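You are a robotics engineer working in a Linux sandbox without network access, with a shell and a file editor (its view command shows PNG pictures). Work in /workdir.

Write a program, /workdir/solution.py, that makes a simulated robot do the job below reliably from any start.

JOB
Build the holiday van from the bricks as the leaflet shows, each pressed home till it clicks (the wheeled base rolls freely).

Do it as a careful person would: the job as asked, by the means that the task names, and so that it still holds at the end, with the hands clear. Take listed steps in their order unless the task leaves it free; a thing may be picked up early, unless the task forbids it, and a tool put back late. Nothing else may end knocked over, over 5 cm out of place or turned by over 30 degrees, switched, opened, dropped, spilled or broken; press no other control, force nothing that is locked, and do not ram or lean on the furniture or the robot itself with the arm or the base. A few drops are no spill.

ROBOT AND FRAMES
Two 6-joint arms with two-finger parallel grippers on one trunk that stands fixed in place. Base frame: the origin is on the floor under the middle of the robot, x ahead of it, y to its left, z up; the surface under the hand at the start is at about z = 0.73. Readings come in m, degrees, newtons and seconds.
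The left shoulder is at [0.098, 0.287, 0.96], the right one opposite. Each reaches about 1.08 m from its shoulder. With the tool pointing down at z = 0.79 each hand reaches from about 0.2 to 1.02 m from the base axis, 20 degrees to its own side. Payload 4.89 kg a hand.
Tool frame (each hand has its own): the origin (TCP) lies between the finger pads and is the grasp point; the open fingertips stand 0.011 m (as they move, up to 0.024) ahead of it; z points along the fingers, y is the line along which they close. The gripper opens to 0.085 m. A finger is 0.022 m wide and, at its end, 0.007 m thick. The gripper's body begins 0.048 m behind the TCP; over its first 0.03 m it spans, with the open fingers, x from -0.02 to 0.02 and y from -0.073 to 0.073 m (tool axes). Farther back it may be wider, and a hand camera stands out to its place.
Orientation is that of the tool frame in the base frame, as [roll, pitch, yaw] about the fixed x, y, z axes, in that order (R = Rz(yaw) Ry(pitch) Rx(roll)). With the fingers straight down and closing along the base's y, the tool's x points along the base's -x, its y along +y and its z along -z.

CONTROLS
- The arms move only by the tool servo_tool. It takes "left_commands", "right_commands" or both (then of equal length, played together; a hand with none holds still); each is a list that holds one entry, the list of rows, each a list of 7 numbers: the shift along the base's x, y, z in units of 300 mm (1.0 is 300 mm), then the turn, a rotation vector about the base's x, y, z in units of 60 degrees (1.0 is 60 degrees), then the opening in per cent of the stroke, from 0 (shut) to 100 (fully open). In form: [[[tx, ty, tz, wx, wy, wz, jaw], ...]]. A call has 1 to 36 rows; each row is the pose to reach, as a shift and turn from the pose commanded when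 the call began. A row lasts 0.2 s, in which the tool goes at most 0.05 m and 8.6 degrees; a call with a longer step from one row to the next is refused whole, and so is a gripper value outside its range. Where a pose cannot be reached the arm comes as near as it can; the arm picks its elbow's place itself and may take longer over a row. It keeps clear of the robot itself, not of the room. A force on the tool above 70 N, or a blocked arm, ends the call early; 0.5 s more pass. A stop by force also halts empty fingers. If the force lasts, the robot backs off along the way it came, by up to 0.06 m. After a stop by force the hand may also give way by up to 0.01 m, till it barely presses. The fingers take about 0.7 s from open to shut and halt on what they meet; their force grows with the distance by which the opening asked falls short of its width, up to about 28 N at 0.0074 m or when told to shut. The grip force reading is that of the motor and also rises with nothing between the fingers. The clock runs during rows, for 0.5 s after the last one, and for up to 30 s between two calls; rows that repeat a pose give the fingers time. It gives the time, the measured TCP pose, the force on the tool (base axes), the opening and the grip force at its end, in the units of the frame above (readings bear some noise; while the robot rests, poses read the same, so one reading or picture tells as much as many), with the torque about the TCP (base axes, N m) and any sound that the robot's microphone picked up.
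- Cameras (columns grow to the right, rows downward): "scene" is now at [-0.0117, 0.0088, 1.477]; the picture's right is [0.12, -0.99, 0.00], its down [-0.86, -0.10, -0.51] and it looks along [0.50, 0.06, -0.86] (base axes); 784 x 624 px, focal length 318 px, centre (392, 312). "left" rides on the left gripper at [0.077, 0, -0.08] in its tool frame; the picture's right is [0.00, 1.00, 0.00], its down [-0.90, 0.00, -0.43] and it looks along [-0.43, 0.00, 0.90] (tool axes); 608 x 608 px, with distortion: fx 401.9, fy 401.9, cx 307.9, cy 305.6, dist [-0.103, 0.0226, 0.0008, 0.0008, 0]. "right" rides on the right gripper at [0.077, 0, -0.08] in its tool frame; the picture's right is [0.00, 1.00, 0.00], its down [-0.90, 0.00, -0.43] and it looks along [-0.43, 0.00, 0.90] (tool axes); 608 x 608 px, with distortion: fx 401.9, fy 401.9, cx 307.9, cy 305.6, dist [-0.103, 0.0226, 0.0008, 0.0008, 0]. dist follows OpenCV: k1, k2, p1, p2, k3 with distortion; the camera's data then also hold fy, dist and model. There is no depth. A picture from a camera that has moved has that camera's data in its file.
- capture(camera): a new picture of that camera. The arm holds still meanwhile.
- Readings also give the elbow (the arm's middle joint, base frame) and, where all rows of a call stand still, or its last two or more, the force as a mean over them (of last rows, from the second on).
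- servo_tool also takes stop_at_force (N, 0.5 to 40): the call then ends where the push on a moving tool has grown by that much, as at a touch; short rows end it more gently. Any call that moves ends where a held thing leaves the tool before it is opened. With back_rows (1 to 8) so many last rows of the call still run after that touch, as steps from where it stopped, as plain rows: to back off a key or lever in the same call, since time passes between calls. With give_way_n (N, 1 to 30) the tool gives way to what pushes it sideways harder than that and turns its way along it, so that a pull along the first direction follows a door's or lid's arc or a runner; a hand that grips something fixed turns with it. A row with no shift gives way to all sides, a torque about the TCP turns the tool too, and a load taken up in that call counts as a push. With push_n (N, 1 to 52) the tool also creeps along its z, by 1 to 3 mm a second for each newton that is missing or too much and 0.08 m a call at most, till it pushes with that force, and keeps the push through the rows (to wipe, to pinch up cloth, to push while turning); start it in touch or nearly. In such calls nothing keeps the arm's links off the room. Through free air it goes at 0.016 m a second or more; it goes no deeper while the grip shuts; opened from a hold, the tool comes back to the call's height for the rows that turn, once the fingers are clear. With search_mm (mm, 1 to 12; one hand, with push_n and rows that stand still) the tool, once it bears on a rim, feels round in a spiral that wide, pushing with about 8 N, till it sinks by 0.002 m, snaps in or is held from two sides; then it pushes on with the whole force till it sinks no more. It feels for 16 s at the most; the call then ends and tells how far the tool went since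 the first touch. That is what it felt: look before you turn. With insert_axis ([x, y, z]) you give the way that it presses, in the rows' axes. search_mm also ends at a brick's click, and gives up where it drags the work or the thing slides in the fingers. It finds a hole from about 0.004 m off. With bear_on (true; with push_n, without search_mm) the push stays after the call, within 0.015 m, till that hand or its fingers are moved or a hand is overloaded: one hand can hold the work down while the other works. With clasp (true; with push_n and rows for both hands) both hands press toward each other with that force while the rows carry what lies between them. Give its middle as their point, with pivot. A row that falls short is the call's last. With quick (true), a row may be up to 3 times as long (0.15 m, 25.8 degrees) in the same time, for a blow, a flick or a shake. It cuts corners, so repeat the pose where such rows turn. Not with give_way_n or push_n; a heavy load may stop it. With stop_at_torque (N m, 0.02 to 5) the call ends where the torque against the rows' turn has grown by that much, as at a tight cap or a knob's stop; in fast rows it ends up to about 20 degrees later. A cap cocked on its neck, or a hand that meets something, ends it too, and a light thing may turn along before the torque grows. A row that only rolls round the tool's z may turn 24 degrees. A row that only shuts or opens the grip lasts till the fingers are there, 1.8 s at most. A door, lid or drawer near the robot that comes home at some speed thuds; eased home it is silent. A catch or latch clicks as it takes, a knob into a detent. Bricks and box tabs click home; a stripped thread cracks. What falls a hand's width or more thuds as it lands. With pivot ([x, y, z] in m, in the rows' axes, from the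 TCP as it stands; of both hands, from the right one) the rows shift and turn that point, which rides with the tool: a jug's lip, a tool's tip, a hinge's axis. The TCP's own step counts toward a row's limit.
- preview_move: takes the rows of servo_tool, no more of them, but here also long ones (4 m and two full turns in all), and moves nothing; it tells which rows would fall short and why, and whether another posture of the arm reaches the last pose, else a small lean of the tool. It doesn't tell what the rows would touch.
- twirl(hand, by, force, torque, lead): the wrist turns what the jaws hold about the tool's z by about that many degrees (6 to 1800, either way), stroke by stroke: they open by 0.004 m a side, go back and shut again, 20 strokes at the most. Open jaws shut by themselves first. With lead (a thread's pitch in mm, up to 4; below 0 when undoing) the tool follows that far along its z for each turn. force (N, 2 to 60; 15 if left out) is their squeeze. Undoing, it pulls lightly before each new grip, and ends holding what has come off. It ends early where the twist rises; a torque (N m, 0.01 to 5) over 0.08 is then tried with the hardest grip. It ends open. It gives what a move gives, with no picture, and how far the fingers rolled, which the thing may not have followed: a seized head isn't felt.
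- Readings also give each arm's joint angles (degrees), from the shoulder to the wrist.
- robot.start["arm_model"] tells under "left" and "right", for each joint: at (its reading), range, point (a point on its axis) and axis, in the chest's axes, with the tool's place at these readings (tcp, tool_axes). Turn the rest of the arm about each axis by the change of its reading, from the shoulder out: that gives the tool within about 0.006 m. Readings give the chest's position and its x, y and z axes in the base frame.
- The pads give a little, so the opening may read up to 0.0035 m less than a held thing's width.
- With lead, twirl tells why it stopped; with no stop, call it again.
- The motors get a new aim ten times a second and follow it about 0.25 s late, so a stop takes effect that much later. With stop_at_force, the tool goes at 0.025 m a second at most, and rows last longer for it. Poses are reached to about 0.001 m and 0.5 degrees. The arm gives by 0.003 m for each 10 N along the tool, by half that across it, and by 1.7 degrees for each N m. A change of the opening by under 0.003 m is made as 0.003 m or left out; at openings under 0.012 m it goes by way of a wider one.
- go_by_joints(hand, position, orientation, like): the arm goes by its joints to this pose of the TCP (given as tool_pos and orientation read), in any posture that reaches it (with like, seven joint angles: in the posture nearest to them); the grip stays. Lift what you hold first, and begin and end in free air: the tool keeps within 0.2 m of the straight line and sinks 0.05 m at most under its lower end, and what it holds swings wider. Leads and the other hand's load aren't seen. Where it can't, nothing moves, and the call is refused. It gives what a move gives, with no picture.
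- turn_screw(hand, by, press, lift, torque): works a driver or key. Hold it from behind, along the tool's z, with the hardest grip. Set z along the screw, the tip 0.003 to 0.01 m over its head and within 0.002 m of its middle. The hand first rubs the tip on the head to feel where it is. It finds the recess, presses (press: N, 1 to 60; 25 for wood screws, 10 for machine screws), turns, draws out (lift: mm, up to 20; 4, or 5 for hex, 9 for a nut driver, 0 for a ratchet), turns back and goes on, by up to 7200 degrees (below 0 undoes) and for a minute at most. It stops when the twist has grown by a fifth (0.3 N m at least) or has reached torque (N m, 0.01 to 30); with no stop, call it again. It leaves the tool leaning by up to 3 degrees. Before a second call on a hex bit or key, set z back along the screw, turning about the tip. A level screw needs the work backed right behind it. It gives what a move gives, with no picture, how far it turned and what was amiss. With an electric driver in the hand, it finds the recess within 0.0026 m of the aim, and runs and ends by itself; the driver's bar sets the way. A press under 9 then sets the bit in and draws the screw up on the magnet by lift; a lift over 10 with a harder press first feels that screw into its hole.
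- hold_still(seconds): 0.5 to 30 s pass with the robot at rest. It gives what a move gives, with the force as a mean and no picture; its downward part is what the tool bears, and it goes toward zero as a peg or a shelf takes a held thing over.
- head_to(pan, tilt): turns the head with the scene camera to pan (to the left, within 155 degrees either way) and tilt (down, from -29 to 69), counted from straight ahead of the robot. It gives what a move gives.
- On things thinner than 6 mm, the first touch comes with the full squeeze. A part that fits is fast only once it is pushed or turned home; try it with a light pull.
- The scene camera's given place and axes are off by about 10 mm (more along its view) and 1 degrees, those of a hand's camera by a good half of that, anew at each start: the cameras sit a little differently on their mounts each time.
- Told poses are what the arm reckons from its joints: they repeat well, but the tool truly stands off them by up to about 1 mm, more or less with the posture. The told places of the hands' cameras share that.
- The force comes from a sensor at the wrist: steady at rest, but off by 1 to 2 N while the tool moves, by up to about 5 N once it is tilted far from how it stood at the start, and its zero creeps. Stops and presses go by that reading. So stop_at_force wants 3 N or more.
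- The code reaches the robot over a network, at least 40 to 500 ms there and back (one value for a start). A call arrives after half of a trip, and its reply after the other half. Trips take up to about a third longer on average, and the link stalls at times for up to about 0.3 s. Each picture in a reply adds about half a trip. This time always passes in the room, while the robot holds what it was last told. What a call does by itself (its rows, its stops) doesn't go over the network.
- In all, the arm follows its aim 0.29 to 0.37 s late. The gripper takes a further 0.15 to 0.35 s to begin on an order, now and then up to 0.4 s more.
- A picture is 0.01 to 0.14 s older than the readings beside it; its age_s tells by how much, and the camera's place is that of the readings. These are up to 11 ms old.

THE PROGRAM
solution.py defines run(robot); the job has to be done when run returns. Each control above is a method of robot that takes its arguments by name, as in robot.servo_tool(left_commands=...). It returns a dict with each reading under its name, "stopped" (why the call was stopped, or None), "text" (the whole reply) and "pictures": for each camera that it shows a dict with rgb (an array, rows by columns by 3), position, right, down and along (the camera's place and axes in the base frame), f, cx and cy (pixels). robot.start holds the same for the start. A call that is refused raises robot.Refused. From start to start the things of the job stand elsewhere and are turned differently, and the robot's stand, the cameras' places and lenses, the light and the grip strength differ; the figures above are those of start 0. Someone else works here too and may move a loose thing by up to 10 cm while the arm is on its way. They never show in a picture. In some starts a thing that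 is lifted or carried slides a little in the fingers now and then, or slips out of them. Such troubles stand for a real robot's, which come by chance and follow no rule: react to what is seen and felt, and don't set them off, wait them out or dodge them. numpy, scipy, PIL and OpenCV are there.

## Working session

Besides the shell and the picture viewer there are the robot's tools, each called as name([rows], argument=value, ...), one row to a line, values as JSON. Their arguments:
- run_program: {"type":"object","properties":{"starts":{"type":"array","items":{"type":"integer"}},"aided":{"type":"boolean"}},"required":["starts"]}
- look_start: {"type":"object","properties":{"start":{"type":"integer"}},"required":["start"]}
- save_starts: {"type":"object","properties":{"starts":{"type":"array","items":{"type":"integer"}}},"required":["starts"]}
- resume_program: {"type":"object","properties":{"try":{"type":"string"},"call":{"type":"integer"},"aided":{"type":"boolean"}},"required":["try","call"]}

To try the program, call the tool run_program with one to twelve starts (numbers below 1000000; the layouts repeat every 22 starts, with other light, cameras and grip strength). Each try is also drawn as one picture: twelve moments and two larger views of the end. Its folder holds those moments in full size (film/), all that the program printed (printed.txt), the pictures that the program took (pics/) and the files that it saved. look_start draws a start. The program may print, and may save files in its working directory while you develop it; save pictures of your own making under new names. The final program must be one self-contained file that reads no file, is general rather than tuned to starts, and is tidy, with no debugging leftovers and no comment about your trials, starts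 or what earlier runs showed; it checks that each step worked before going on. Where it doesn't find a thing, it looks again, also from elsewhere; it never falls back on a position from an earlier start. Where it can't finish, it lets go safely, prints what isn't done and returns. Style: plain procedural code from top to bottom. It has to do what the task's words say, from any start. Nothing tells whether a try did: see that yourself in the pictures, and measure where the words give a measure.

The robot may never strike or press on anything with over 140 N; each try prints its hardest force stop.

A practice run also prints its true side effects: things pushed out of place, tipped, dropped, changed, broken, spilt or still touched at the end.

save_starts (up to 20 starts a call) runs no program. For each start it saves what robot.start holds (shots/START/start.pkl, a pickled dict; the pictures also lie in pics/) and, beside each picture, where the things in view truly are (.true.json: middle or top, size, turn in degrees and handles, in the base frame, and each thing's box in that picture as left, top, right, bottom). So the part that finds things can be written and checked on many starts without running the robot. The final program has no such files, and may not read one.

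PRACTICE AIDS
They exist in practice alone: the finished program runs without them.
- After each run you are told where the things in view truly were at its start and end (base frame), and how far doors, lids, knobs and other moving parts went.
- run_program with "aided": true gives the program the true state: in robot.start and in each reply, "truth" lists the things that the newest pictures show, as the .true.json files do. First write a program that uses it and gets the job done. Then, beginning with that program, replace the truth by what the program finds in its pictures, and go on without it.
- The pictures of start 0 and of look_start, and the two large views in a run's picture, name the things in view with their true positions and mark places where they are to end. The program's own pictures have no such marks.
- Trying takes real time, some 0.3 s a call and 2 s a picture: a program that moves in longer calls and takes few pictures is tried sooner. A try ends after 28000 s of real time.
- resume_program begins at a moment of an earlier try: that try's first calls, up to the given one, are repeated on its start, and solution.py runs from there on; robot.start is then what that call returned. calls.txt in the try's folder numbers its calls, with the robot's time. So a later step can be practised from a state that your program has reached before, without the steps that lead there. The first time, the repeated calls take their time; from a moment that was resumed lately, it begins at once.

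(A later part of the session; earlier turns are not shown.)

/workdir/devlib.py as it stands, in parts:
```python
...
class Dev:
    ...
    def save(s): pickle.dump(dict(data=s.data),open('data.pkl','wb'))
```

run_program(starts=[176,177,178,179,180,181,182,183,184,185,186,187])

```text
start 176: the program ran to its end; ended at 866 s after 456 calls; force stops 0; side effects: none; picture: runs/027_start176/film.png
truly, at the start (base frame, m): dark grey wheeled base middle [0.509, 0.111, 0.76], turned -92.0 degrees; blue two-by-four brick middle [0.324, 0.065, 0.754], turned -156.0 degrees; blue two-by-four brick middle [0.417, 0.311, 0.754], turned -177.0 degrees; blue two-by-four brick middle [0.371, 0.44, 0.746], turned 178.0 degrees; blue two-by-four sloped brick middle [0.462, -0.316, 0.754], turned -3.0 degrees; blue two-by-four brick middle [0.487, 0.397, 0.754], turned -71.0 degrees; white one-by-four window frame middle [0.327, 0.269, 0.763], turned 53.0 degrees; white one-by-three window frame middle [0.286, 0.364, 0.763], turned -167.0 degrees; white one-by-three window frame middle [0.314, 0.13, 0.763], turned -3.0 degrees; blue two-by-four brick middle [0.398, -0.172, 0.754], turned 44.0 degrees; white three-by-four building plate middle [0.286, -0.025, 0.747], turned -85.0 degrees; white three-by-four building plate middle [0.481, -0.239, 0.747], turned 159.0 degrees; red two-by-two brick middle [0.312, -0.227, 0.754], turned 103.0 degrees; yellow two-by-two brick middle [0.438, 0.218, 0.754], turned 42.0 degrees; green round brick middle [0.309, -0.361, 0.754], turned 147.0 degrees; toy wheel middle [0.55, 0.159, 0.756], turned to -0.0 degrees (shut 0.0, open 360.0)
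truly, at the end (base frame, m): dark grey wheeled base middle [0.522, 0.12, 0.76], turned -93.0 degrees; blue two-by-four brick middle [0.522, 0.136, 0.786], turned -3.0 degrees; blue two-by-four brick middle [0.524, 0.168, 0.786], turned -3.0 degrees; blue two-by-four brick middle [0.524, 0.168, 0.824], turned -3.0 degrees; blue two-by-four sloped brick middle [0.519, 0.073, 0.786], turned -93.0 degrees; blue two-by-four brick middle [0.521, 0.104, 0.786], turned 177.0 degrees; white one-by-four window frame middle [0.52, 0.097, 0.814], turned -3.0 degrees; white one-by-three window frame middle [0.498, 0.13, 0.815], turned -93.0 degrees; blue two-by-four brick middle [0.524, 0.168, 0.805], turned 177.0 degrees; white three-by-four building plate middle [0.524, 0.16, 0.837], turned -3.0 degrees; white three-by-four building plate middle [0.521, 0.113, 0.837], turned -3.0 degrees; red two-by-two brick middle [0.524, 0.168, 0.85], turned 177.0 degrees; yellow two-by-two brick middle [0.523, 0.137, 0.85], turned 177.0 degrees; green round brick middle [0.521, 0.105, 0.85], turned 87.0 degrees; toy wheel middle [0.484, 0.171, 0.756], turned to -23.4 degrees (shut 0.0, open 360.0)
truly, parts that move: toy wheel turns from 0 (shut) to 360 (open) degrees: -0 at the start, -54.5 to 12 on the way, -23.4 at the end
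The green slipped out of the fingers.
The green slipped out of the fingers.
The van is built.

start 177: the program ran to its end; ended at 931 s after 456 calls; force stops 0; side effects: none; picture: runs/027_start177/film.png
truly, at the start (base frame, m): dark grey wheeled base middle [0.668, 0.135, 0.76], turned 88.0 degrees; blue two-by-four brick middle [0.621, -0.304, 0.754], turned -133.0 degrees; blue two-by-four brick middle [0.599, 0.345, 0.746], turned -178.0 degrees; blue two-by-four brick middle [0.419, 0.165, 0.749], turned 109.0 degrees; blue two-by-four sloped brick middle [0.482, -0.311, 0.754], turned 135.0 degrees; blue two-by-four brick middle [0.582, 0.254, 0.754], turned -37.0 degrees; white one-by-four window frame middle [0.501, -0.089, 0.763], turned -81.0 degrees; white one-by-three window frame middle [0.45, 0.319, 0.763], turned -60.0 degrees; white one-by-three window frame middle [0.467, 0.255, 0.763], turned -151.0 degrees; blue two-by-four brick middle [0.441, 0.001, 0.754], turned -126.0 degrees; white three-by-four building plate middle [0.564, 0.086, 0.747], turned -88.0 degrees; white three-by-four building plate middle [0.638, -0.217, 0.747], turned 38.0 degrees; red two-by-two brick middle [0.476, -0.409, 0.754], turned 55.0 degrees; yellow two-by-two brick middle [0.569, 0.155, 0.754], turned -21.0 degrees; green round brick middle [0.608, -0.429, 0.754], turned -159.0 degrees; toy wheel middle [0.629, 0.185, 0.756], turned to -0.0 degrees (shut 0.0, open 360.0)
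truly, at the end (base frame, m): dark grey wheeled base middle [0.671, 0.136, 0.76], turned 87.0 degrees; blue two-by-four brick middle [0.674, 0.184, 0.805], turned -3.0 degrees; blue two-by-four brick middle [0.674, 0.184, 0.824], turned -3.0 degrees; blue two-by-four brick middle [0.67, 0.12, 0.786], turned -3.0 degrees; blue two-by-four sloped brick middle [0.669, 0.088, 0.786], turned -93.0 degrees; blue two-by-four brick middle [0.672, 0.152, 0.786], turned -3.0 degrees; white one-by-four window frame middle [0.67, 0.112, 0.815], turned -3.0 degrees; white one-by-three window frame middle [0.648, 0.145, 0.815], turned -93.0 degrees; white one-by-three window frame middle [0.696, 0.143, 0.815], turned -93.0 degrees; blue two-by-four brick middle [0.673, 0.184, 0.786], turned -3.0 degrees; white three-by-four building plate middle [0.673, 0.176, 0.837], turned -3.0 degrees; white three-by-four building plate middle [0.671, 0.128, 0.837], turned -3.0 degrees; red two-by-two brick middle [0.674, 0.184, 0.85], turned 177.0 degrees; yellow two-by-two brick middle [0.672, 0.152, 0.85], turned 87.0 degrees; green round brick middle [0.67, 0.12, 0.85], turned -3.0 degrees
truly, parts that move: toy wheel turns from 0 (shut) to 360 (open) degrees: -0 at the start, -35.7 to 9.6 on the way, -24.9 at the end
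The van is built.

start 178: the program ran to its end; ended at 952 s after 461 calls; force stops 0; side effects: none; picture: runs/027_start178/film.png
truly, at the start (base frame, m): dark grey wheeled base middle [0.653, 0.21, 0.76], turned -46.0 degrees; blue two-by-four brick middle [0.58, -0.076, 0.742], turned -45.0 degrees; blue two-by-four brick middle [0.418, 0.291, 0.754], turned 135.0 degrees; blue two-by-four brick middle [0.521, 0.256, 0.754], turned -95.0 degrees; blue two-by-four sloped brick middle [0.965, -0.2, 0.752], turned 24.0 degrees; blue two-by-four brick middle [0.478, 0.328, 0.754], turned -155.0 degrees; white one-by-four window frame middle [0.383, 0.201, 0.763], turned -117.0 degrees; white one-by-three window frame middle [0.497, 0.188, 0.763], turned -77.0 degrees; white one-by-three window frame middle [0.477, 0.072, 0.763], turned 29.0 degrees; blue two-by-four brick middle [0.857, -0.085, 0.754], turned 87.0 degrees; white three-by-four building plate middle [0.555, 0.035, 0.747], turned 29.0 degrees; white three-by-four building plate middle [0.66, -0.114, 0.747], turned 94.0 degrees; red two-by-two brick middle [0.895, -0.271, 0.75], turned -91.0 degrees; yellow two-by-two brick middle [0.426, 0.389, 0.754], turned 168.0 degrees; green round brick middle [0.829, -0.19, 0.754], turned 16.0 degrees; toy wheel middle [0.647, 0.273, 0.756], turned to -0.0 degrees (shut 0.0, open 360.0)
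truly, at the end (base frame, m): dark grey wheeled base middle [0.652, 0.201, 0.76], turned -49.0 degrees; blue two-by-four brick middle [0.62, 0.237, 0.805], turned 41.0 degrees; blue two-by-four brick middle [0.662, 0.189, 0.786], turned 41.0 degrees; blue two-by-four brick middle [0.641, 0.213, 0.786], turned -139.0 degrees; blue two-by-four sloped brick middle [0.683, 0.164, 0.786], turned -49.0 degrees; blue two-by-four brick middle [0.62, 0.237, 0.786], turned 41.0 degrees; white one-by-four window frame middle [0.667, 0.183, 0.814], turned -139.0 degrees; white one-by-three window frame middle [0.628, 0.191, 0.815], turned -49.0 degrees; blue two-by-four brick middle [0.62, 0.237, 0.824], turned -139.0 degrees; white three-by-four building plate middle [0.625, 0.231, 0.837], turned 41.0 degrees; white three-by-four building plate middle [0.657, 0.195, 0.837], turned -139.0 degrees; red two-by-two brick middle [0.62, 0.237, 0.85], turned 41.0 degrees; yellow two-by-two brick middle [0.641, 0.213, 0.85], turned -49.0 degrees; green round brick middle [0.662, 0.189, 0.85], turned -139.0 degrees
truly, parts that move: toy wheel turns from 0 (shut) to 360 (open) degrees: -0 at the start, -0 to 52.4 on the way, 36.6 at the end
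The van is built.

start 179: the program ran to its end; ended at 933 s after 490 calls; force stops 0; side effects: none; picture: runs/027_start179/film.png
truly, at the start (base frame, m): dark grey wheeled base middle [0.667, 0.204, 0.76], turned -45.0 degrees; blue two-by-four brick middle [0.821, 0.008, 0.754], turned -44.0 degrees; blue two-by-four brick middle [0.431, 0.283, 0.754], turned 136.0 degrees; blue two-by-four brick middle [0.511, 0.064, 0.754], turned -11.0 degrees; blue two-by-four sloped brick middle [0.759, -0.022, 0.754], turned 166.0 degrees; blue two-by-four brick middle [0.291, 0.264, 0.747], turned -126.0 degrees; white one-by-four window frame middle [0.383, 0.234, 0.763], turned 3.0 degrees; white one-by-three window frame middle [0.378, 0.32, 0.763], turned -112.0 degrees; white one-by-three window frame middle [0.541, 0.163, 0.763], turned 79.0 degrees; blue two-by-four brick middle [0.913, -0.12, 0.754], turned 144.0 degrees; white three-by-four building plate middle [0.576, -0.005, 0.747], turned 12.0 degrees; white three-by-four building plate middle [0.776, -0.226, 0.747], turned 96.0 degrees; red two-by-two brick middle [0.929, -0.263, 0.748], turned -134.0 degrees; yellow two-by-two brick middle [0.447, 0.339, 0.754], turned -4.0 degrees; green round brick middle [0.826, -0.294, 0.748], turned -21.0 degrees; toy wheel middle [0.661, 0.267, 0.756], turned to -0.0 degrees (shut 0.0, open 360.0)
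truly, at the end (base frame, m): dark grey wheeled base middle [0.686, 0.193, 0.76], turned -46.0 degrees; blue two-by-four brick middle [0.653, 0.227, 0.786], turned 44.0 degrees; blue two-by-four brick middle [0.697, 0.181, 0.786], turned 43.0 degrees; blue two-by-four brick middle [0.675, 0.204, 0.786], turned 43.0 degrees; blue two-by-four sloped brick middle [0.719, 0.158, 0.786], turned -47.0 degrees; blue two-by-four brick middle [0.653, 0.227, 0.824], turned -136.0 degrees; white one-by-four window frame middle [0.702, 0.175, 0.814], turned 43.0 degrees; white one-by-three window frame middle [0.663, 0.182, 0.814], turned -46.0 degrees; blue two-by-four brick middle [0.653, 0.227, 0.805], turned -136.0 degrees; white three-by-four building plate middle [0.658, 0.222, 0.837], turned 44.0 degrees; white three-by-four building plate middle [0.691, 0.187, 0.837], turned 43.0 degrees; red two-by-two brick middle [0.653, 0.227, 0.85], turned 44.0 degrees; yellow two-by-two brick middle [0.675, 0.204, 0.85], turned 133.0 degrees; green round brick middle [0.697, 0.181, 0.85], turned -47.0 degrees
truly, parts that move: toy wheel turns from 0 (shut) to 360 (open) degrees: -0 at the start, -0 to 118.8 on the way, 116.4 at the end
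The van is built.

start 180: the program ran to its end; ended at 848 s after 436 calls; force stops 0; side effects: none; picture: runs/027_start180/film.png
truly, at the start (base frame, m): dark grey wheeled base middle [0.516, 0.122, 0.76], turned -90.0 degrees; blue two-by-four brick middle [0.339, 0.158, 0.754], turned 1.0 degrees; blue two-by-four brick middle [0.368, 0.426, 0.752], turned -64.0 degrees; blue two-by-four brick middle [0.491, 0.228, 0.754], turned 12.0 degrees; blue two-by-four sloped brick middle [0.446, -0.324, 0.754], turned -21.0 degrees; blue two-by-four brick middle [0.317, 0.253, 0.754], turned -8.0 degrees; white one-by-four window frame middle [0.321, 0.334, 0.763], turned 97.0 degrees; white one-by-three window frame middle [0.273, 0.392, 0.76], turned -178.0 degrees; white one-by-three window frame middle [0.269, -0.03, 0.759], turned 170.0 degrees; blue two-by-four brick middle [0.384, -0.239, 0.754], turned -113.0 degrees; white three-by-four building plate middle [0.404, 0.263, 0.747], turned 96.0 degrees; white three-by-four building plate middle [0.338, 0.041, 0.747], turned 62.0 degrees; red two-by-two brick middle [0.459, -0.13, 0.754], turned 11.0 degrees; yellow two-by-two brick middle [0.441, 0.415, 0.754], turned 74.0 degrees; green round brick middle [0.475, -0.247, 0.754], turned -6.0 degrees; toy wheel middle [0.556, 0.171, 0.756], turned to -0.0 degrees (shut 0.0, open 360.0)
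truly, at the end (base frame, m): dark grey wheeled base middle [0.517, 0.123, 0.76], turned -91.0 degrees; blue two-by-four brick middle [0.518, 0.171, 0.786], turned -1.0 degrees; blue two-by-four brick middle [0.518, 0.171, 0.824], turned -1.0 degrees; blue two-by-four brick middle [0.517, 0.139, 0.786], turned 179.0 degrees; blue two-by-four sloped brick middle [0.515, 0.075, 0.786], turned -91.0 degrees; blue two-by-four brick middle [0.516, 0.107, 0.786], turned 179.0 degrees; white one-by-four window frame middle [0.516, 0.099, 0.815], turned -1.0 degrees; white one-by-three window frame middle [0.493, 0.131, 0.815], turned -91.0 degrees; blue two-by-four brick middle [0.518, 0.171, 0.805], turned -1.0 degrees; white three-by-four building plate middle [0.518, 0.163, 0.837], turned 179.0 degrees; white three-by-four building plate middle [0.516, 0.115, 0.837], turned 179.0 degrees; red two-by-two brick middle [0.518, 0.171, 0.85], turned 88.0 degrees; yellow two-by-two brick middle [0.517, 0.139, 0.85], turned -91.0 degrees; green round brick middle [0.516, 0.107, 0.85], turned -92.0 degrees; toy wheel middle [0.478, 0.173, 0.756], turned to 7.9 degrees (shut 0.0, open 360.0)
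truly, parts that move: toy wheel turns from 0 (shut) to 360 (open) degrees: -0 at the start, -23.5 to 41 on the way, 7.9 at the end
The van is built.

start 181: the program ran to its end; ended at 883 s after 442 calls; force stops 0; side effects: none; picture: runs/027_start181/film.png
truly, at the start (base frame, m): dark grey wheeled base middle [0.656, 0.125, 0.76], turned -91.0 degrees; blue two-by-four brick middle [0.606, -0.275, 0.754], turned 170.0 degrees; blue two-by-four brick middle [0.548, 0.349, 0.754], turned 90.0 degrees; blue two-by-four brick middle [0.433, 0.09, 0.754], turned 123.0 degrees; blue two-by-four sloped brick middle [0.488, -0.08, 0.754], turned -4.0 degrees; blue two-by-four brick middle [0.626, 0.392, 0.754], turned 142.0 degrees; white one-by-four window frame middle [0.479, 0.244, 0.763], turned -166.0 degrees; white one-by-three window frame middle [0.447, 0.387, 0.763], turned -61.0 degrees; white one-by-three window frame middle [0.449, 0.009, 0.763], turned 146.0 degrees; blue two-by-four brick middle [0.603, -0.091, 0.754], turned 58.0 degrees; white three-by-four building plate middle [0.478, 0.167, 0.747], turned -172.0 degrees; white three-by-four building plate middle [0.465, -0.328, 0.747], turned -113.0 degrees; red two-by-two brick middle [0.608, -0.211, 0.754], turned -54.0 degrees; yellow two-by-two brick middle [0.547, 0.27, 0.754], turned 90.0 degrees; green round brick middle [0.58, -0.349, 0.754], turned 62.0 degrees; toy wheel middle [0.617, 0.175, 0.756], turned to -0.0 degrees (shut 0.0, open 360.0)
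truly, at the end (base frame, m): dark grey wheeled base middle [0.659, 0.14, 0.76], turned -86.0 degrees; blue two-by-four brick middle [0.656, 0.187, 0.824], turned -176.0 degrees; blue two-by-four brick middle [0.66, 0.124, 0.786], turned 4.0 degrees; blue two-by-four brick middle [0.656, 0.187, 0.786], turned -176.0 degrees; blue two-by-four sloped brick middle [0.662, 0.092, 0.786], turned -86.0 degrees; blue two-by-four brick middle [0.656, 0.187, 0.805], turned 4.0 degrees; white one-by-four window frame middle [0.66, 0.116, 0.815], turned -176.0 degrees; white one-by-three window frame middle [0.634, 0.146, 0.814], turned -86.0 degrees; white one-by-three window frame middle [0.682, 0.149, 0.815], turned -86.0 degrees; blue two-by-four brick middle [0.658, 0.156, 0.786], turned -176.0 degrees; white three-by-four building plate middle [0.656, 0.179, 0.837], turned 4.0 degrees; white three-by-four building plate middle [0.659, 0.132, 0.837], turned -176.0 degrees; red two-by-two brick middle [0.656, 0.187, 0.85], turned 4.0 degrees; yellow two-by-two brick middle [0.658, 0.156, 0.85], turned -176.0 degrees; green round brick middle [0.66, 0.124, 0.85], turned -87.0 degrees
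truly, parts that move: toy wheel turns from 0 (shut) to 360 (open) degrees: -0 at the start, -57.6 to 17.7 on the way, -2.7 at the end
The van is built.

start 182: the program ran to its end; ended at 927 s after 509 calls; force stops 0; side effects: none; picture: runs/027_start182/film.png
truly, at the start (base frame, m): dark grey wheeled base middle [0.566, 0.072, 0.76], turned -90.0 degrees; blue two-by-four brick middle [0.5, -0.267, 0.754], turned 137.0 degrees; blue two-by-four brick middle [0.478, 0.33, 0.754], turned 117.0 degrees; blue two-by-four brick middle [0.484, 0.234, 0.754], turned -6.0 degrees; blue two-by-four sloped brick middle [0.536, -0.354, 0.754], turned -80.0 degrees; blue two-by-four brick middle [0.538, 0.298, 0.754], turned 87.0 degrees; white one-by-four window frame middle [0.409, 0.329, 0.763], turned 92.0 degrees; white one-by-three window frame middle [0.338, 0.306, 0.763], turned -179.0 degrees; white one-by-three window frame middle [0.398, 0.025, 0.763], turned -129.0 degrees; blue two-by-four brick middle [0.404, -0.445, 0.748], turned -178.0 degrees; white three-by-four building plate middle [0.464, 0.136, 0.747], turned -88.0 degrees; white three-by-four building plate middle [0.349, -0.232, 0.747], turned 43.0 degrees; red two-by-two brick middle [0.338, -0.056, 0.754], turned 129.0 degrees; yellow two-by-two brick middle [0.336, 0.145, 0.754], turned -97.0 degrees; green round brick middle [0.392, -0.336, 0.754], turned -2.0 degrees; brick board middle [0.505, -0.03, 0.736], turned -90.0 degrees
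truly, at the end (base frame, m): dark grey wheeled base middle [0.548, 0.089, 0.76], turned -96.0 degrees; blue two-by-four brick middle [0.553, 0.137, 0.805], turned 174.0 degrees; blue two-by-four brick middle [0.547, 0.073, 0.786], turned -6.0 degrees; blue two-by-four brick middle [0.55, 0.105, 0.786], turned -6.0 degrees; blue two-by-four sloped brick middle [0.543, 0.041, 0.786], turned -96.0 degrees; blue two-by-four brick middle [0.553, 0.137, 0.786], turned 174.0 degrees; white one-by-four window frame middle [0.546, 0.065, 0.815], turned -6.0 degrees; white one-by-three window frame middle [0.525, 0.099, 0.815], turned -96.0 degrees; white one-by-three window frame middle [0.573, 0.095, 0.815], turned -96.0 degrees; blue two-by-four brick middle [0.553, 0.137, 0.824], turned 174.0 degrees; white three-by-four building plate middle [0.552, 0.129, 0.837], turned -6.0 degrees; white three-by-four building plate middle [0.547, 0.081, 0.837], turned -6.0 degrees; red two-by-two brick middle [0.553, 0.137, 0.85], turned 174.0 degrees; yellow two-by-two brick middle [0.55, 0.105, 0.85], turned -6.0 degrees; green round brick middle [0.547, 0.073, 0.85], turned 174.0 degrees
truly, parts that move: toy wheel turns from 0 (shut) to 360 (open) degrees: -0 at the start, -54.8 to 25.2 on the way, -15.8 at the end
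The van is built.

start 183: the program ran to its end; ended at 873 s after 451 calls; force stops 0; side effects: none; picture: runs/027_start183/film.png
truly, at the start (base frame, m): dark grey wheeled base middle [0.667, 0.199, 0.76], turned -45.0 degrees; blue two-by-four brick middle [0.824, -0.033, 0.754], turned -141.0 degrees; blue two-by-four brick middle [0.379, 0.309, 0.754], turned 49.0 degrees; blue two-by-four brick middle [0.551, 0.257, 0.754], turned 147.0 degrees; blue two-by-four sloped brick middle [0.632, -0.06, 0.754], turned 98.0 degrees; blue two-by-four brick middle [0.452, 0.369, 0.754], turned 131.0 degrees; white one-by-four window frame middle [0.506, 0.092, 0.763], turned 174.0 degrees; white one-by-three window frame middle [0.362, 0.2, 0.763], turned 174.0 degrees; white one-by-three window frame middle [0.463, 0.286, 0.763], turned -15.0 degrees; blue two-by-four brick middle [0.925, -0.144, 0.754], turned 80.0 degrees; white three-by-four building plate middle [0.55, 0.171, 0.747], turned -43.0 degrees; white three-by-four building plate middle [0.711, -0.151, 0.747], turned -83.0 degrees; red two-by-two brick middle [0.96, -0.24, 0.749], turned 93.0 degrees; yellow two-by-two brick middle [0.579, 0.023, 0.754], turned -39.0 degrees; green round brick middle [0.73, 0.004, 0.754], turned 45.0 degrees; toy wheel middle [0.661, 0.262, 0.756], turned to -0.0 degrees (shut 0.0, open 360.0)
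truly, at the end (base frame, m): dark grey wheeled base middle [0.682, 0.184, 0.76], turned -46.0 degrees; blue two-by-four brick middle [0.694, 0.173, 0.786], turned 44.0 degrees; blue two-by-four brick middle [0.649, 0.219, 0.805], turned -136.0 degrees; blue two-by-four brick middle [0.671, 0.196, 0.786], turned -136.0 degrees; blue two-by-four sloped brick middle [0.716, 0.15, 0.786], turned -46.0 degrees; blue two-by-four brick middle [0.649, 0.219, 0.786], turned 44.0 degrees; white one-by-four window frame middle [0.699, 0.167, 0.815], turned 44.0 degrees; white one-by-three window frame middle [0.66, 0.174, 0.815], turned 134.0 degrees; white one-by-three window frame middle [0.694, 0.207, 0.815], turned -46.0 degrees; blue two-by-four brick middle [0.649, 0.219, 0.824], turned -136.0 degrees; white three-by-four building plate middle [0.655, 0.213, 0.837], turned 44.0 degrees; white three-by-four building plate middle [0.688, 0.179, 0.837], turned -136.0 degrees; red two-by-two brick middle [0.649, 0.219, 0.85], turned -136.0 degrees; yellow two-by-two brick middle [0.671, 0.196, 0.85], turned -136.0 degrees; green round brick middle [0.694, 0.173, 0.85], turned -136.0 degrees
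truly, parts that move: toy wheel turns from 0 (shut) to 360 (open) degrees: -0 at the start, -11.2 to 104.5 on the way, 14.4 at the end
The van is built.

start 184: the program ran to its end; ended at 867 s after 463 calls; force stops 0; side effects: none; picture: runs/027_start184/film.png
truly, at the start (base frame, m): dark grey wheeled base middle [0.561, 0.081, 0.76], turned -91.0 degrees; blue two-by-four brick middle [0.371, -0.082, 0.754], turned 21.0 degrees; blue two-by-four brick middle [0.327, 0.311, 0.753], turned -36.0 degrees; blue two-by-four brick middle [0.537, 0.28, 0.754], turned -33.0 degrees; blue two-by-four sloped brick middle [0.511, -0.368, 0.754], turned 71.0 degrees; blue two-by-four brick middle [0.521, 0.361, 0.754], turned -162.0 degrees; white one-by-four window frame middle [0.319, 0.231, 0.76], turned 149.0 degrees; white one-by-three window frame middle [0.394, 0.353, 0.763], turned 72.0 degrees; white one-by-three window frame middle [0.318, -0.002, 0.76], turned -14.0 degrees; blue two-by-four brick middle [0.34, -0.352, 0.754], turned -157.0 degrees; white three-by-four building plate middle [0.459, 0.146, 0.747], turned -89.0 degrees; white three-by-four building plate middle [0.38, -0.203, 0.747], turned -45.0 degrees; red two-by-two brick middle [0.537, -0.115, 0.754], turned 56.0 degrees; yellow two-by-two brick middle [0.441, 0.289, 0.754], turned 39.0 degrees; green round brick middle [0.505, -0.263, 0.754], turned -43.0 degrees; van leaflet middle [0.815, -0.062, 0.863], turned -93.0 degrees
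truly, at the end (base frame, m): dark grey wheeled base middle [0.554, 0.091, 0.76], turned -92.0 degrees; blue two-by-four brick middle [0.556, 0.139, 0.786], turned 178.0 degrees; blue two-by-four brick middle [0.557, 0.139, 0.824], turned -2.0 degrees; blue two-by-four brick middle [0.555, 0.107, 0.786], turned -2.0 degrees; blue two-by-four sloped brick middle [0.552, 0.043, 0.786], turned -92.0 degrees; blue two-by-four brick middle [0.554, 0.075, 0.786], turned 178.0 degrees; white one-by-four window frame middle [0.553, 0.067, 0.815], turned 177.0 degrees; white one-by-three window frame middle [0.579, 0.098, 0.814], turned 87.0 degrees; white one-by-three window frame middle [0.531, 0.1, 0.815], turned -92.0 degrees; blue two-by-four brick middle [0.556, 0.139, 0.805], turned -2.0 degrees; white three-by-four building plate middle [0.556, 0.131, 0.837], turned -2.0 degrees; white three-by-four building plate middle [0.554, 0.083, 0.837], turned 177.0 degrees; red two-by-two brick middle [0.557, 0.139, 0.85], turned 178.0 degrees; yellow two-by-two brick middle [0.555, 0.107, 0.85], turned 87.0 degrees; green round brick middle [0.554, 0.075, 0.85], turned 177.0 degrees
truly, parts that move: toy wheel turns from 0 (shut) to 360 (open) degrees: -0 at the start, -25.8 to 16.2 on the way, -10.7 at the end
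The van is built.

start 185: the program ran to its end; ended at 725 s after 390 calls; force stops 0; side effects: none; picture: runs/027_start185/film.png
truly, at the start (base frame, m): dark grey wheeled base middle [0.566, 0.122, 0.76], turned -90.0 degrees; blue two-by-four brick middle [0.535, -0.086, 0.754], turned 28.0 degrees; blue two-by-four brick middle [0.317, 0.145, 0.747], turned -86.0 degrees; blue two-by-four brick middle [0.533, 0.253, 0.754], turned 93.0 degrees; blue two-by-four sloped brick middle [0.392, -0.133, 0.754], turned 97.0 degrees; blue two-by-four brick middle [0.538, 0.348, 0.754], turned 87.0 degrees; white one-by-four window frame middle [0.428, 0.339, 0.763], turned 170.0 degrees; white one-by-three window frame middle [0.358, 0.408, 0.763], turned -119.0 degrees; white one-by-three window frame middle [0.401, 0.155, 0.763], turned 112.0 degrees; blue two-by-four brick middle [0.345, -0.21, 0.754], turned -8.0 degrees; white three-by-four building plate middle [0.464, 0.186, 0.747], turned -88.0 degrees; white three-by-four building plate middle [0.342, -0.006, 0.747], turned 126.0 degrees; red two-by-two brick middle [0.426, -0.347, 0.754], turned -75.0 degrees; yellow two-by-two brick middle [0.474, 0.39, 0.754], turned -99.0 degrees; green round brick middle [0.436, -0.226, 0.754], turned -93.0 degrees; van leaflet middle [0.802, -0.042, 0.863], turned -94.0 degrees
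truly, at the end (base frame, m): dark grey wheeled base middle [0.578, 0.118, 0.76], turned -91.0 degrees; blue two-by-four brick middle [0.579, 0.166, 0.786], turned 179.0 degrees; blue two-by-four brick middle [0.579, 0.166, 0.824], turned -1.0 degrees; blue two-by-four brick middle [0.578, 0.134, 0.786], turned 179.0 degrees; blue two-by-four sloped brick middle [0.577, 0.07, 0.786], turned -91.0 degrees; blue two-by-four brick middle [0.578, 0.102, 0.786], turned -1.0 degrees; white one-by-four window frame middle [0.578, 0.094, 0.814], turned -1.0 degrees; white one-by-three window frame middle [0.554, 0.127, 0.814], turned -92.0 degrees; blue two-by-four brick middle [0.579, 0.166, 0.805], turned -1.0 degrees; white three-by-four building plate middle [0.579, 0.158, 0.837], turned -1.0 degrees; white three-by-four building plate middle [0.578, 0.11, 0.837], turned -1.0 degrees; red two-by-two brick middle [0.579, 0.166, 0.85], turned -2.0 degrees; yellow two-by-two brick middle [0.579, 0.134, 0.85], turned 88.0 degrees; green round brick middle [0.578, 0.102, 0.85], turned 88.0 degrees
truly, parts that move: toy wheel turns from 0 (shut) to 360 (open) degrees: -0 at the start, -17.5 to 37.8 on the way, 10.7 at the end
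The van is built.

start 186: the program ran to its end; ended at 920 s after 513 calls; force stops 0; side effects: none; picture: runs/027_start186/film.png
truly, at the start (base frame, m): dark grey wheeled base middle [0.666, 0.072, 0.76], turned -90.0 degrees; blue two-by-four brick middle [0.631, -0.291, 0.754], turned 42.0 degrees; blue two-by-four brick middle [0.558, 0.26, 0.754], turned -81.0 degrees; blue two-by-four brick middle [0.5, 0.226, 0.754], turned -97.0 degrees; blue two-by-four sloped brick middle [0.468, -0.025, 0.754], turned 72.0 degrees; blue two-by-four brick middle [0.621, 0.348, 0.754], turned -176.0 degrees; white one-by-four window frame middle [0.44, 0.05, 0.763], turned 44.0 degrees; white one-by-three window frame middle [0.443, 0.39, 0.758], turned -99.0 degrees; white one-by-three window frame middle [0.511, 0.321, 0.763], turned -102.0 degrees; blue two-by-four brick middle [0.49, -0.237, 0.754], turned -27.0 degrees; white three-by-four building plate middle [0.564, 0.136, 0.747], turned -88.0 degrees; white three-by-four building plate middle [0.456, -0.113, 0.747], turned 178.0 degrees; red two-by-two brick middle [0.551, -0.307, 0.754], turned -39.0 degrees; yellow two-by-two brick middle [0.491, 0.149, 0.754], turned -142.0 degrees; green round brick middle [0.625, -0.133, 0.754], turned -15.0 degrees; toy wheel middle [0.626, 0.122, 0.756], turned to -0.0 degrees (shut 0.0, open 360.0)
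truly, at the end (base frame, m): dark grey wheeled base middle [0.667, 0.135, 0.76], turned -94.0 degrees; blue two-by-four brick middle [0.671, 0.183, 0.824], turned 176.0 degrees; blue two-by-four brick middle [0.668, 0.151, 0.786], turned -4.0 degrees; blue two-by-four brick middle [0.666, 0.119, 0.786], turned 176.0 degrees; blue two-by-four sloped brick middle [0.663, 0.087, 0.786], turned -94.0 degrees; blue two-by-four brick middle [0.67, 0.183, 0.786], turned -4.0 degrees; white one-by-four window frame middle [0.665, 0.111, 0.814], turned -4.0 degrees; white one-by-three window frame middle [0.644, 0.145, 0.814], turned -94.0 degrees; white one-by-three window frame middle [0.691, 0.141, 0.814], turned -94.0 degrees; blue two-by-four brick middle [0.67, 0.183, 0.805], turned -4.0 degrees; white three-by-four building plate middle [0.67, 0.175, 0.837], turned -4.0 degrees; white three-by-four building plate middle [0.666, 0.127, 0.837], turned -4.0 degrees; red two-by-two brick middle [0.671, 0.183, 0.85], turned 86.0 degrees; yellow two-by-two brick middle [0.668, 0.151, 0.85], turned -94.0 degrees; green round brick middle [0.666, 0.119, 0.85], turned 175.0 degrees
truly, parts that move: toy wheel turns from 0 (shut) to 360 (open) degrees: -0 at the start, -245.1 to 41.5 on the way, -216.1 at the end
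The van is built.

start 187: the program ran to its end; ended at 1040 s after 461 calls; force stops 0; side effects: none; picture: runs/027_start187/film.png
truly, at the start (base frame, m): dark grey wheeled base middle [0.516, 0.022, 0.76], turned -90.0 degrees; blue two-by-four brick middle [0.314, -0.03, 0.754], turned 59.0 degrees; blue two-by-four brick middle [0.407, 0.318, 0.754], turned 140.0 degrees; blue two-by-four brick middle [0.483, 0.153, 0.754], turned 93.0 degrees; blue two-by-four sloped brick middle [0.443, -0.235, 0.754], turned -72.0 degrees; blue two-by-four brick middle [0.291, 0.083, 0.754], turned -167.0 degrees; white one-by-four window frame middle [0.322, 0.299, 0.763], turned -38.0 degrees; white one-by-three window frame middle [0.425, 0.209, 0.763], turned -169.0 degrees; white one-by-three window frame middle [0.268, 0.23, 0.758], turned 11.0 degrees; blue two-by-four brick middle [0.363, -0.416, 0.754], turned -60.0 degrees; white three-by-four building plate middle [0.414, 0.086, 0.747], turned -88.0 degrees; white three-by-four building plate middle [0.333, -0.146, 0.747], turned -106.0 degrees; red two-by-two brick middle [0.486, -0.435, 0.754], turned 25.0 degrees; yellow two-by-two brick middle [0.27, 0.17, 0.749], turned 64.0 degrees; green round brick middle [0.46, -0.36, 0.754], turned 129.0 degrees; toy wheel middle [0.556, 0.071, 0.756], turned to -0.0 degrees (shut 0.0, open 360.0)
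truly, at the end (base frame, m): dark grey wheeled base middle [0.514, 0.023, 0.76], turned -93.0 degrees; blue two-by-four brick middle [0.517, 0.071, 0.786], turned -3.0 degrees; blue two-by-four brick middle [0.517, 0.071, 0.805], turned -3.0 degrees; blue two-by-four brick middle [0.515, 0.039, 0.786], turned 177.0 degrees; blue two-by-four sloped brick middle [0.511, -0.025, 0.786], turned -93.0 degrees; blue two-by-four brick middle [0.513, 0.007, 0.786], turned -3.0 degrees; white one-by-four window frame middle [0.513, -0.001, 0.815], turned 177.0 degrees; white one-by-three window frame middle [0.539, 0.03, 0.814], turned -93.0 degrees; white one-by-three window frame middle [0.491, 0.032, 0.814], turned 87.0 degrees; blue two-by-four brick middle [0.517, 0.071, 0.824], turned -3.0 degrees; white three-by-four building plate middle [0.516, 0.063, 0.837], turned -3.0 degrees; white three-by-four building plate middle [0.514, 0.015, 0.837], turned 177.0 degrees; red two-by-two brick middle [0.517, 0.071, 0.85], turned 87.0 degrees; yellow two-by-two brick middle [0.515, 0.039, 0.85], turned 177.0 degrees; green round brick middle [0.513, 0.007, 0.85], turned -93.0 degrees
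truly, parts that move: toy wheel turns from 0 (shut) to 360 (open) degrees: -0 at the start, -24.8 to 91.2 on the way, 70.8 at the end
The van is built.
```

```bash
cd /workdir && md5sum solution.py keep/final_a.py; ls runs/027_start186 runs/027_start186/film; ls runs/027_start186/pics | wc -l; head -20 runs/027_start186/calls.txt | cut -c1-220; for d in runs/027_*; do echo $d $(grep -c -i click $d/calls.txt) $(grep -c -i thud $d/calls.txt) $(grep -c -i pop $d/calls.txt); done
```

```text
377c45d8e7978f0a0dbfdf830853ee6a  solution.py
377c45d8e7978f0a0dbfdf830853ee6a  keep/final_a.py
runs/027_start186:
calls.txt
film
film.png
pics
printed.txt
solution.py

runs/027_start186/film:
00_0s.png
01_17s.png
02_64s.png
03_117s.png
04_169s.png
05_220s.png
06_311s.png
07_386s.png
08_532s.png
09_660s.png
10_859s.png
11_920s.png
270
1 2.7 s servo_tool
2 5.3 s servo_tool
3 5.4 s capture
4 10.4 s servo_tool
5 10.5 s capture
6 14.8 s servo_tool
7 14.9 s capture
8 17.5 s servo_tool
9 17.6 s capture
10 20.4 s servo_tool
11 20.4 s capture
12 23.8 s servo_tool
13 23.9 s capture
14 28.4 s servo_tool
15 28.6 s capture
16 33.6 s servo_tool
17 35.5 s servo_tool
18 35.6 s capture
19 40.5 s servo_tool
20 44.9 s servo_tool
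runs/027_start176 0 0 0
runs/027_start177 0 0 0
runs/027_start178 0 0 0
runs/027_start179 0 0 0
runs/027_start180 0 0 0
runs/027_start181 0 0 0
runs/027_start182 0 0 0
runs/027_start183 0 0 0
runs/027_start184 0 0 0
runs/027_start185 0 0 0
runs/027_start186 0 0 0
runs/027_start187 0 0 0
```

View /workdir/runs/027_start186/film.png

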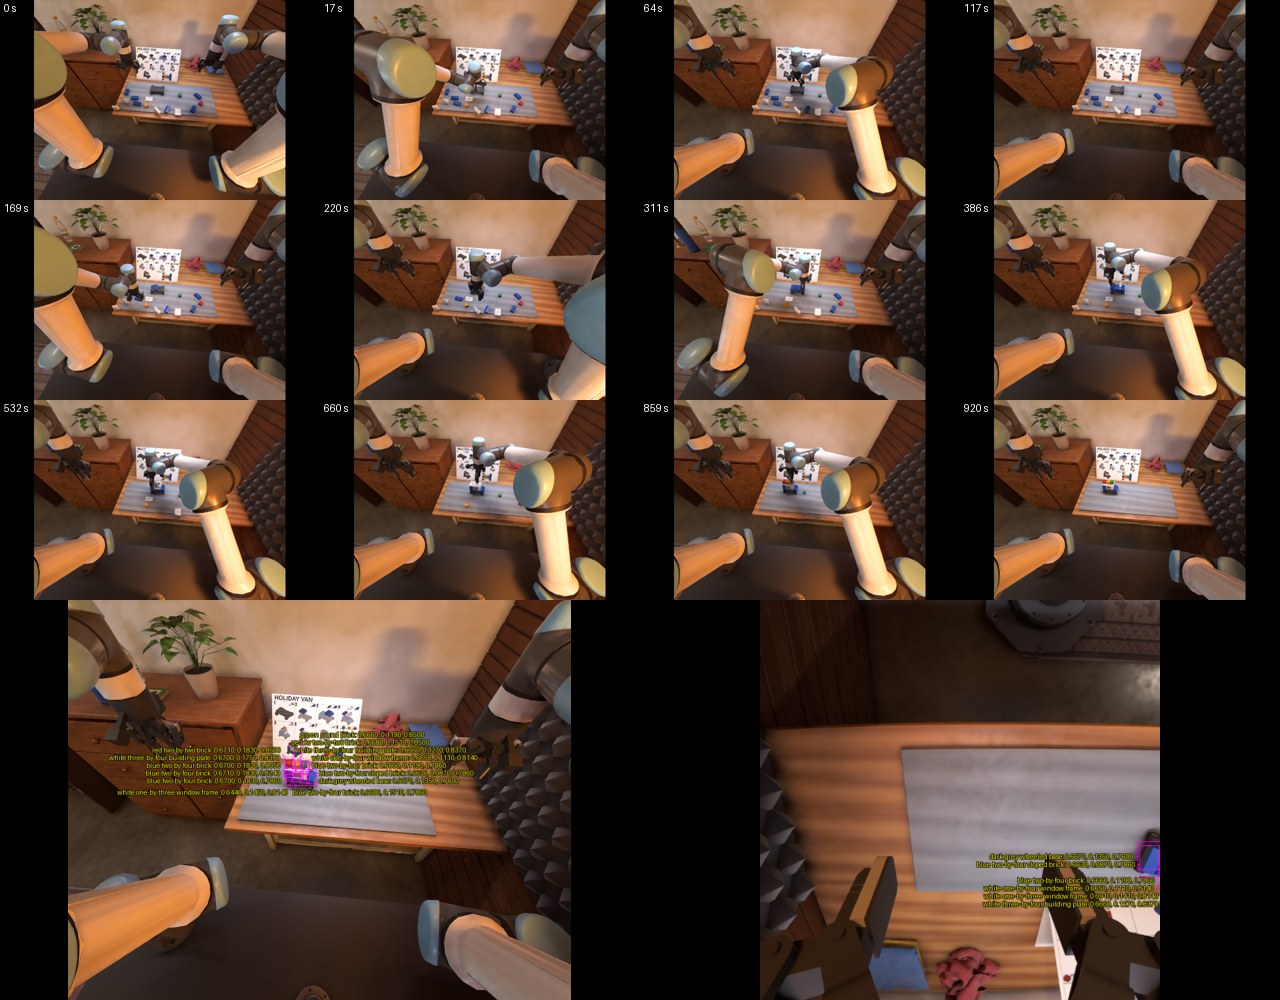

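```bash
cd /workdir && ls runs/027_start176/pics | tail -12; cat > endviews.py <<'E'
import sys,glob,os
from PIL import Image,ImageDraw
runs=sorted(glob.glob(f'runs/{sys.argv[1]}_*'))
n=int(sys.argv[2]) if len(sys.argv)>2 else 2
S=330
cols=6
W=Image.new('RGB',(cols*S,((len(runs)*n+cols-1)//cols)*S))
i=0
for r in runs:
    ps=[p for p in sorted(glob.glob(r+'/pics/*.png'))+sorted(glob.glob(r+'/pics/*.jpg')) if 'scene' not in p]
    for p in ps[-n:]:
        im=Image.open(p).convert('RGB').crop((104,60,504,460)).resize((S,S),Image.LANCZOS)
        ImageDraw.Draw(im).text((4,4),r[-3:]+' '+os.path.basename(p),fill=(255,255,0))
        W.paste(im,((i%cols)*S,(i//cols)*S)); i+=1
W.save('ends.png')
E
python endviews.py 027 2; tail -25 runs/027_start176/calls.txt
```

```text
476_left.json
476_left.png
478_left.json
478_left.png
484_left.json
484_left.png
488_left.json
488_left.png
497_left.json
497_left.png
502_left.json
502_left.png
432 825.3 s capture
433 826.7 s preview_move
434 828.6 s servo_tool
435 832.4 s servo_tool
436 834.5 s servo_tool
437 837.2 s servo_tool
438 837.5 s capture
439 839.4 s servo_tool
440 842.2 s servo_tool
441 842.3 s capture
442 844.1 s servo_tool
443 845.3 s servo_tool
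444 846.4 s servo_tool
445 847.6 s servo_tool
446 848.8 s servo_tool
447 849.9 s servo_tool
448 851.1 s servo_tool
449 853.7 s servo_tool
450 853.8 s capture
451 856.4 s servo_tool
452 858.1 s servo_tool
453 859.5 s servo_tool
454 861.0 s servo_tool
455 861.1 s capture
456 866.1 s servo_tool
```

View /workdir/ends.png

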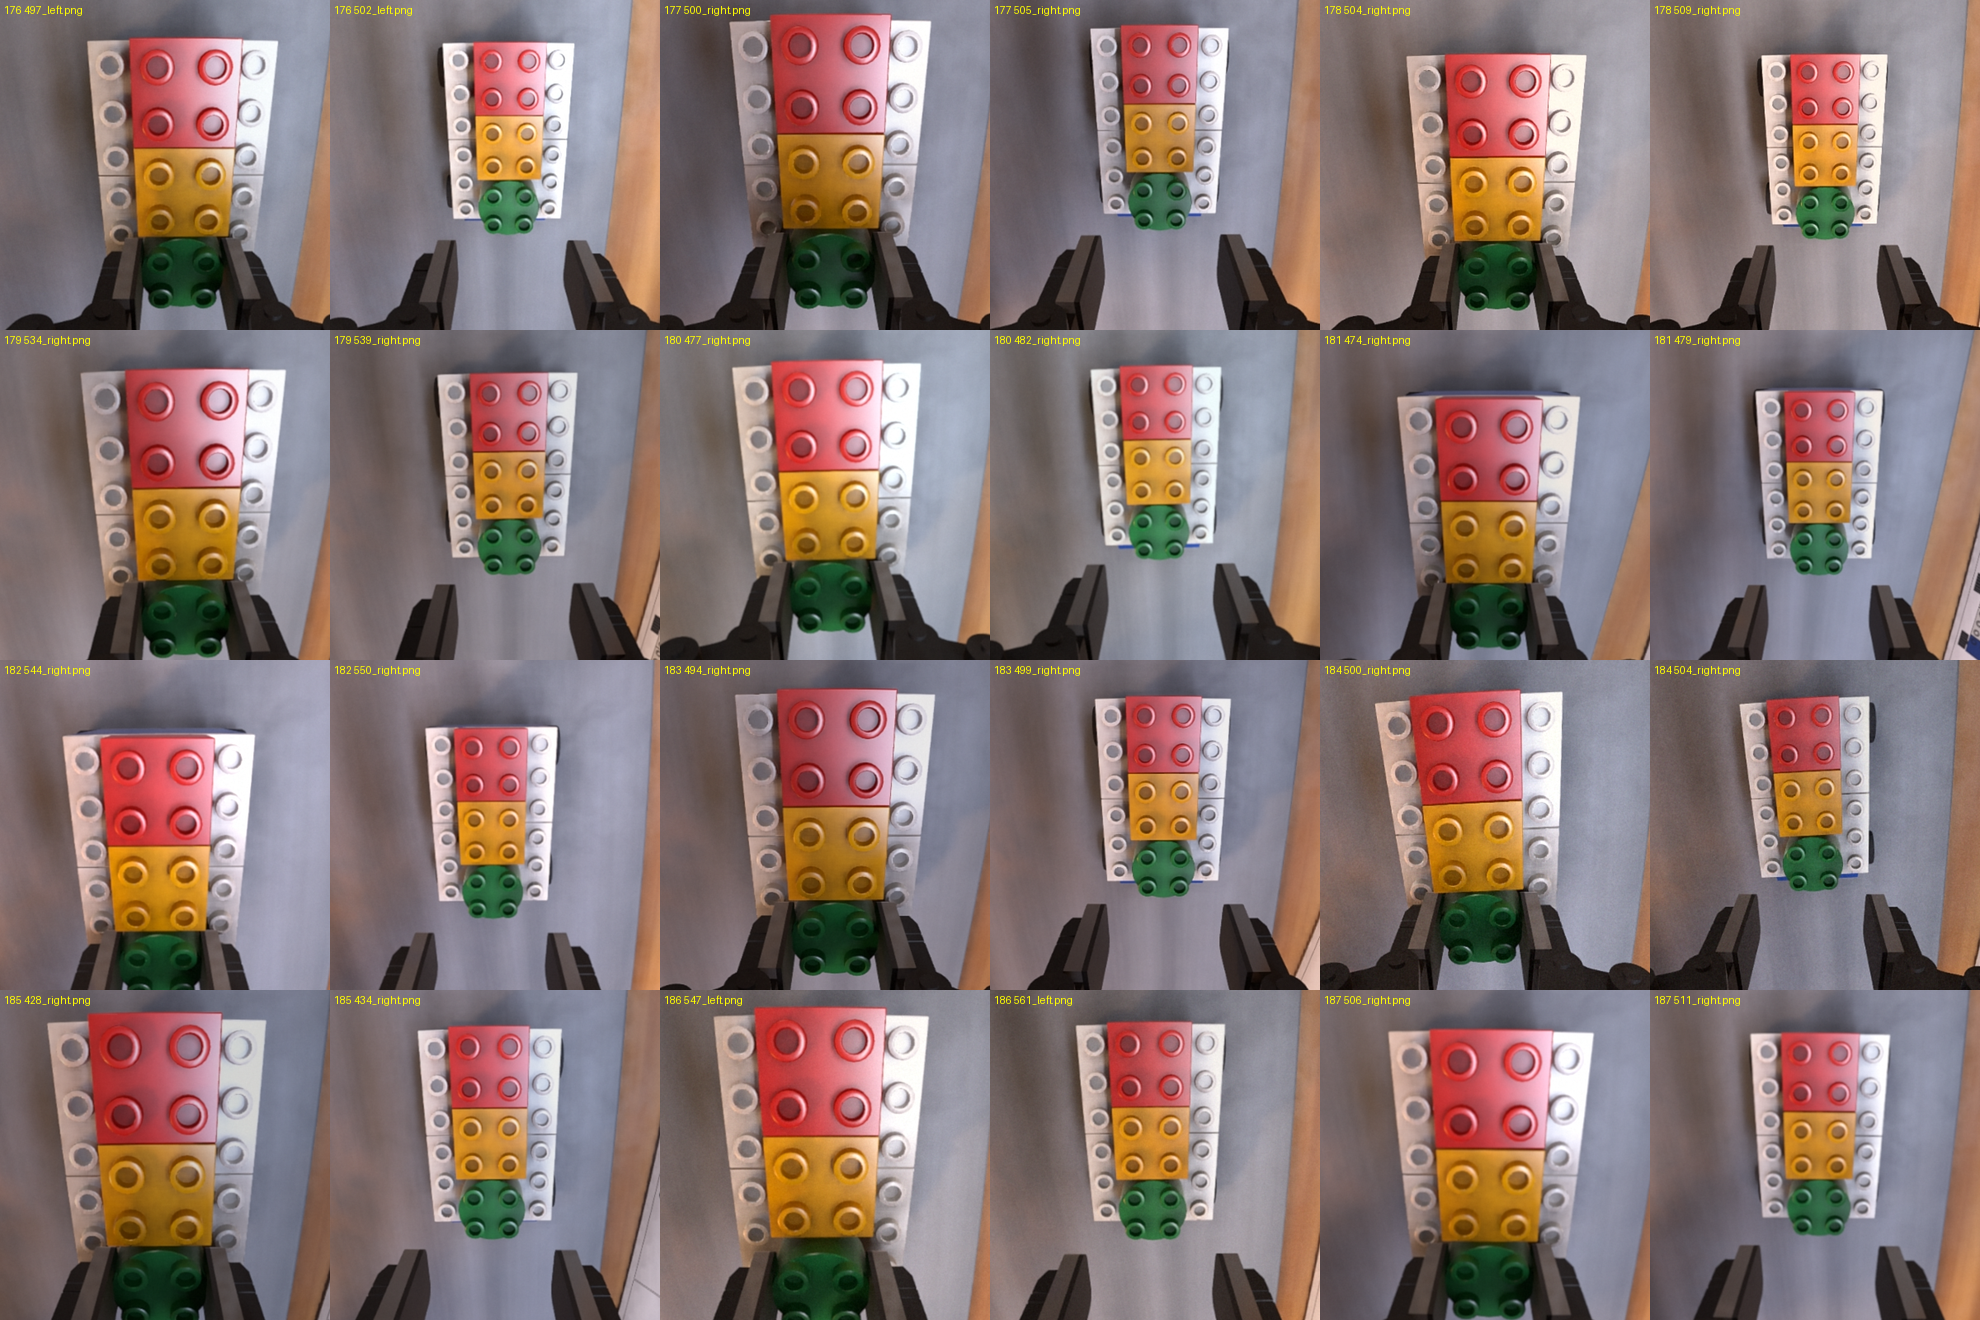

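```bash
cd /workdir && cat > midviews.py <<'E'
import sys,glob,os
from PIL import Image,ImageDraw
S=165
runs=sys.argv[1:]
cols=12
rows=[]
for r in runs:
    ps=[p for p in sorted(glob.glob(f'runs/{r}/pics/*.png')) if 'scene' not in p]
    n=len(ps)
    rows.append((r,ps[int(n*0.58):int(n*0.58)+24]))
W=Image.new('RGB',(cols*S,len(runs)*2*S))
for k,(r,ps) in enumerate(rows):
    for i,p in enumerate(ps):
        im=Image.open(p).convert('RGB').crop((104,60,504,460)).resize((S,S),Image.LANCZOS)
        ImageDraw.Draw(im).text((4,4),r[-3:]+' '+os.path.basename(p)[:-4],fill=(255,255,0))
        W.paste(im,((i%cols)*S,(2*k+i//cols)*S))
W.save('mids.png')
E
python midviews.py 027_start176 027_start178 027_start179 027_start180 027_start185
```

```text
(no output)
```

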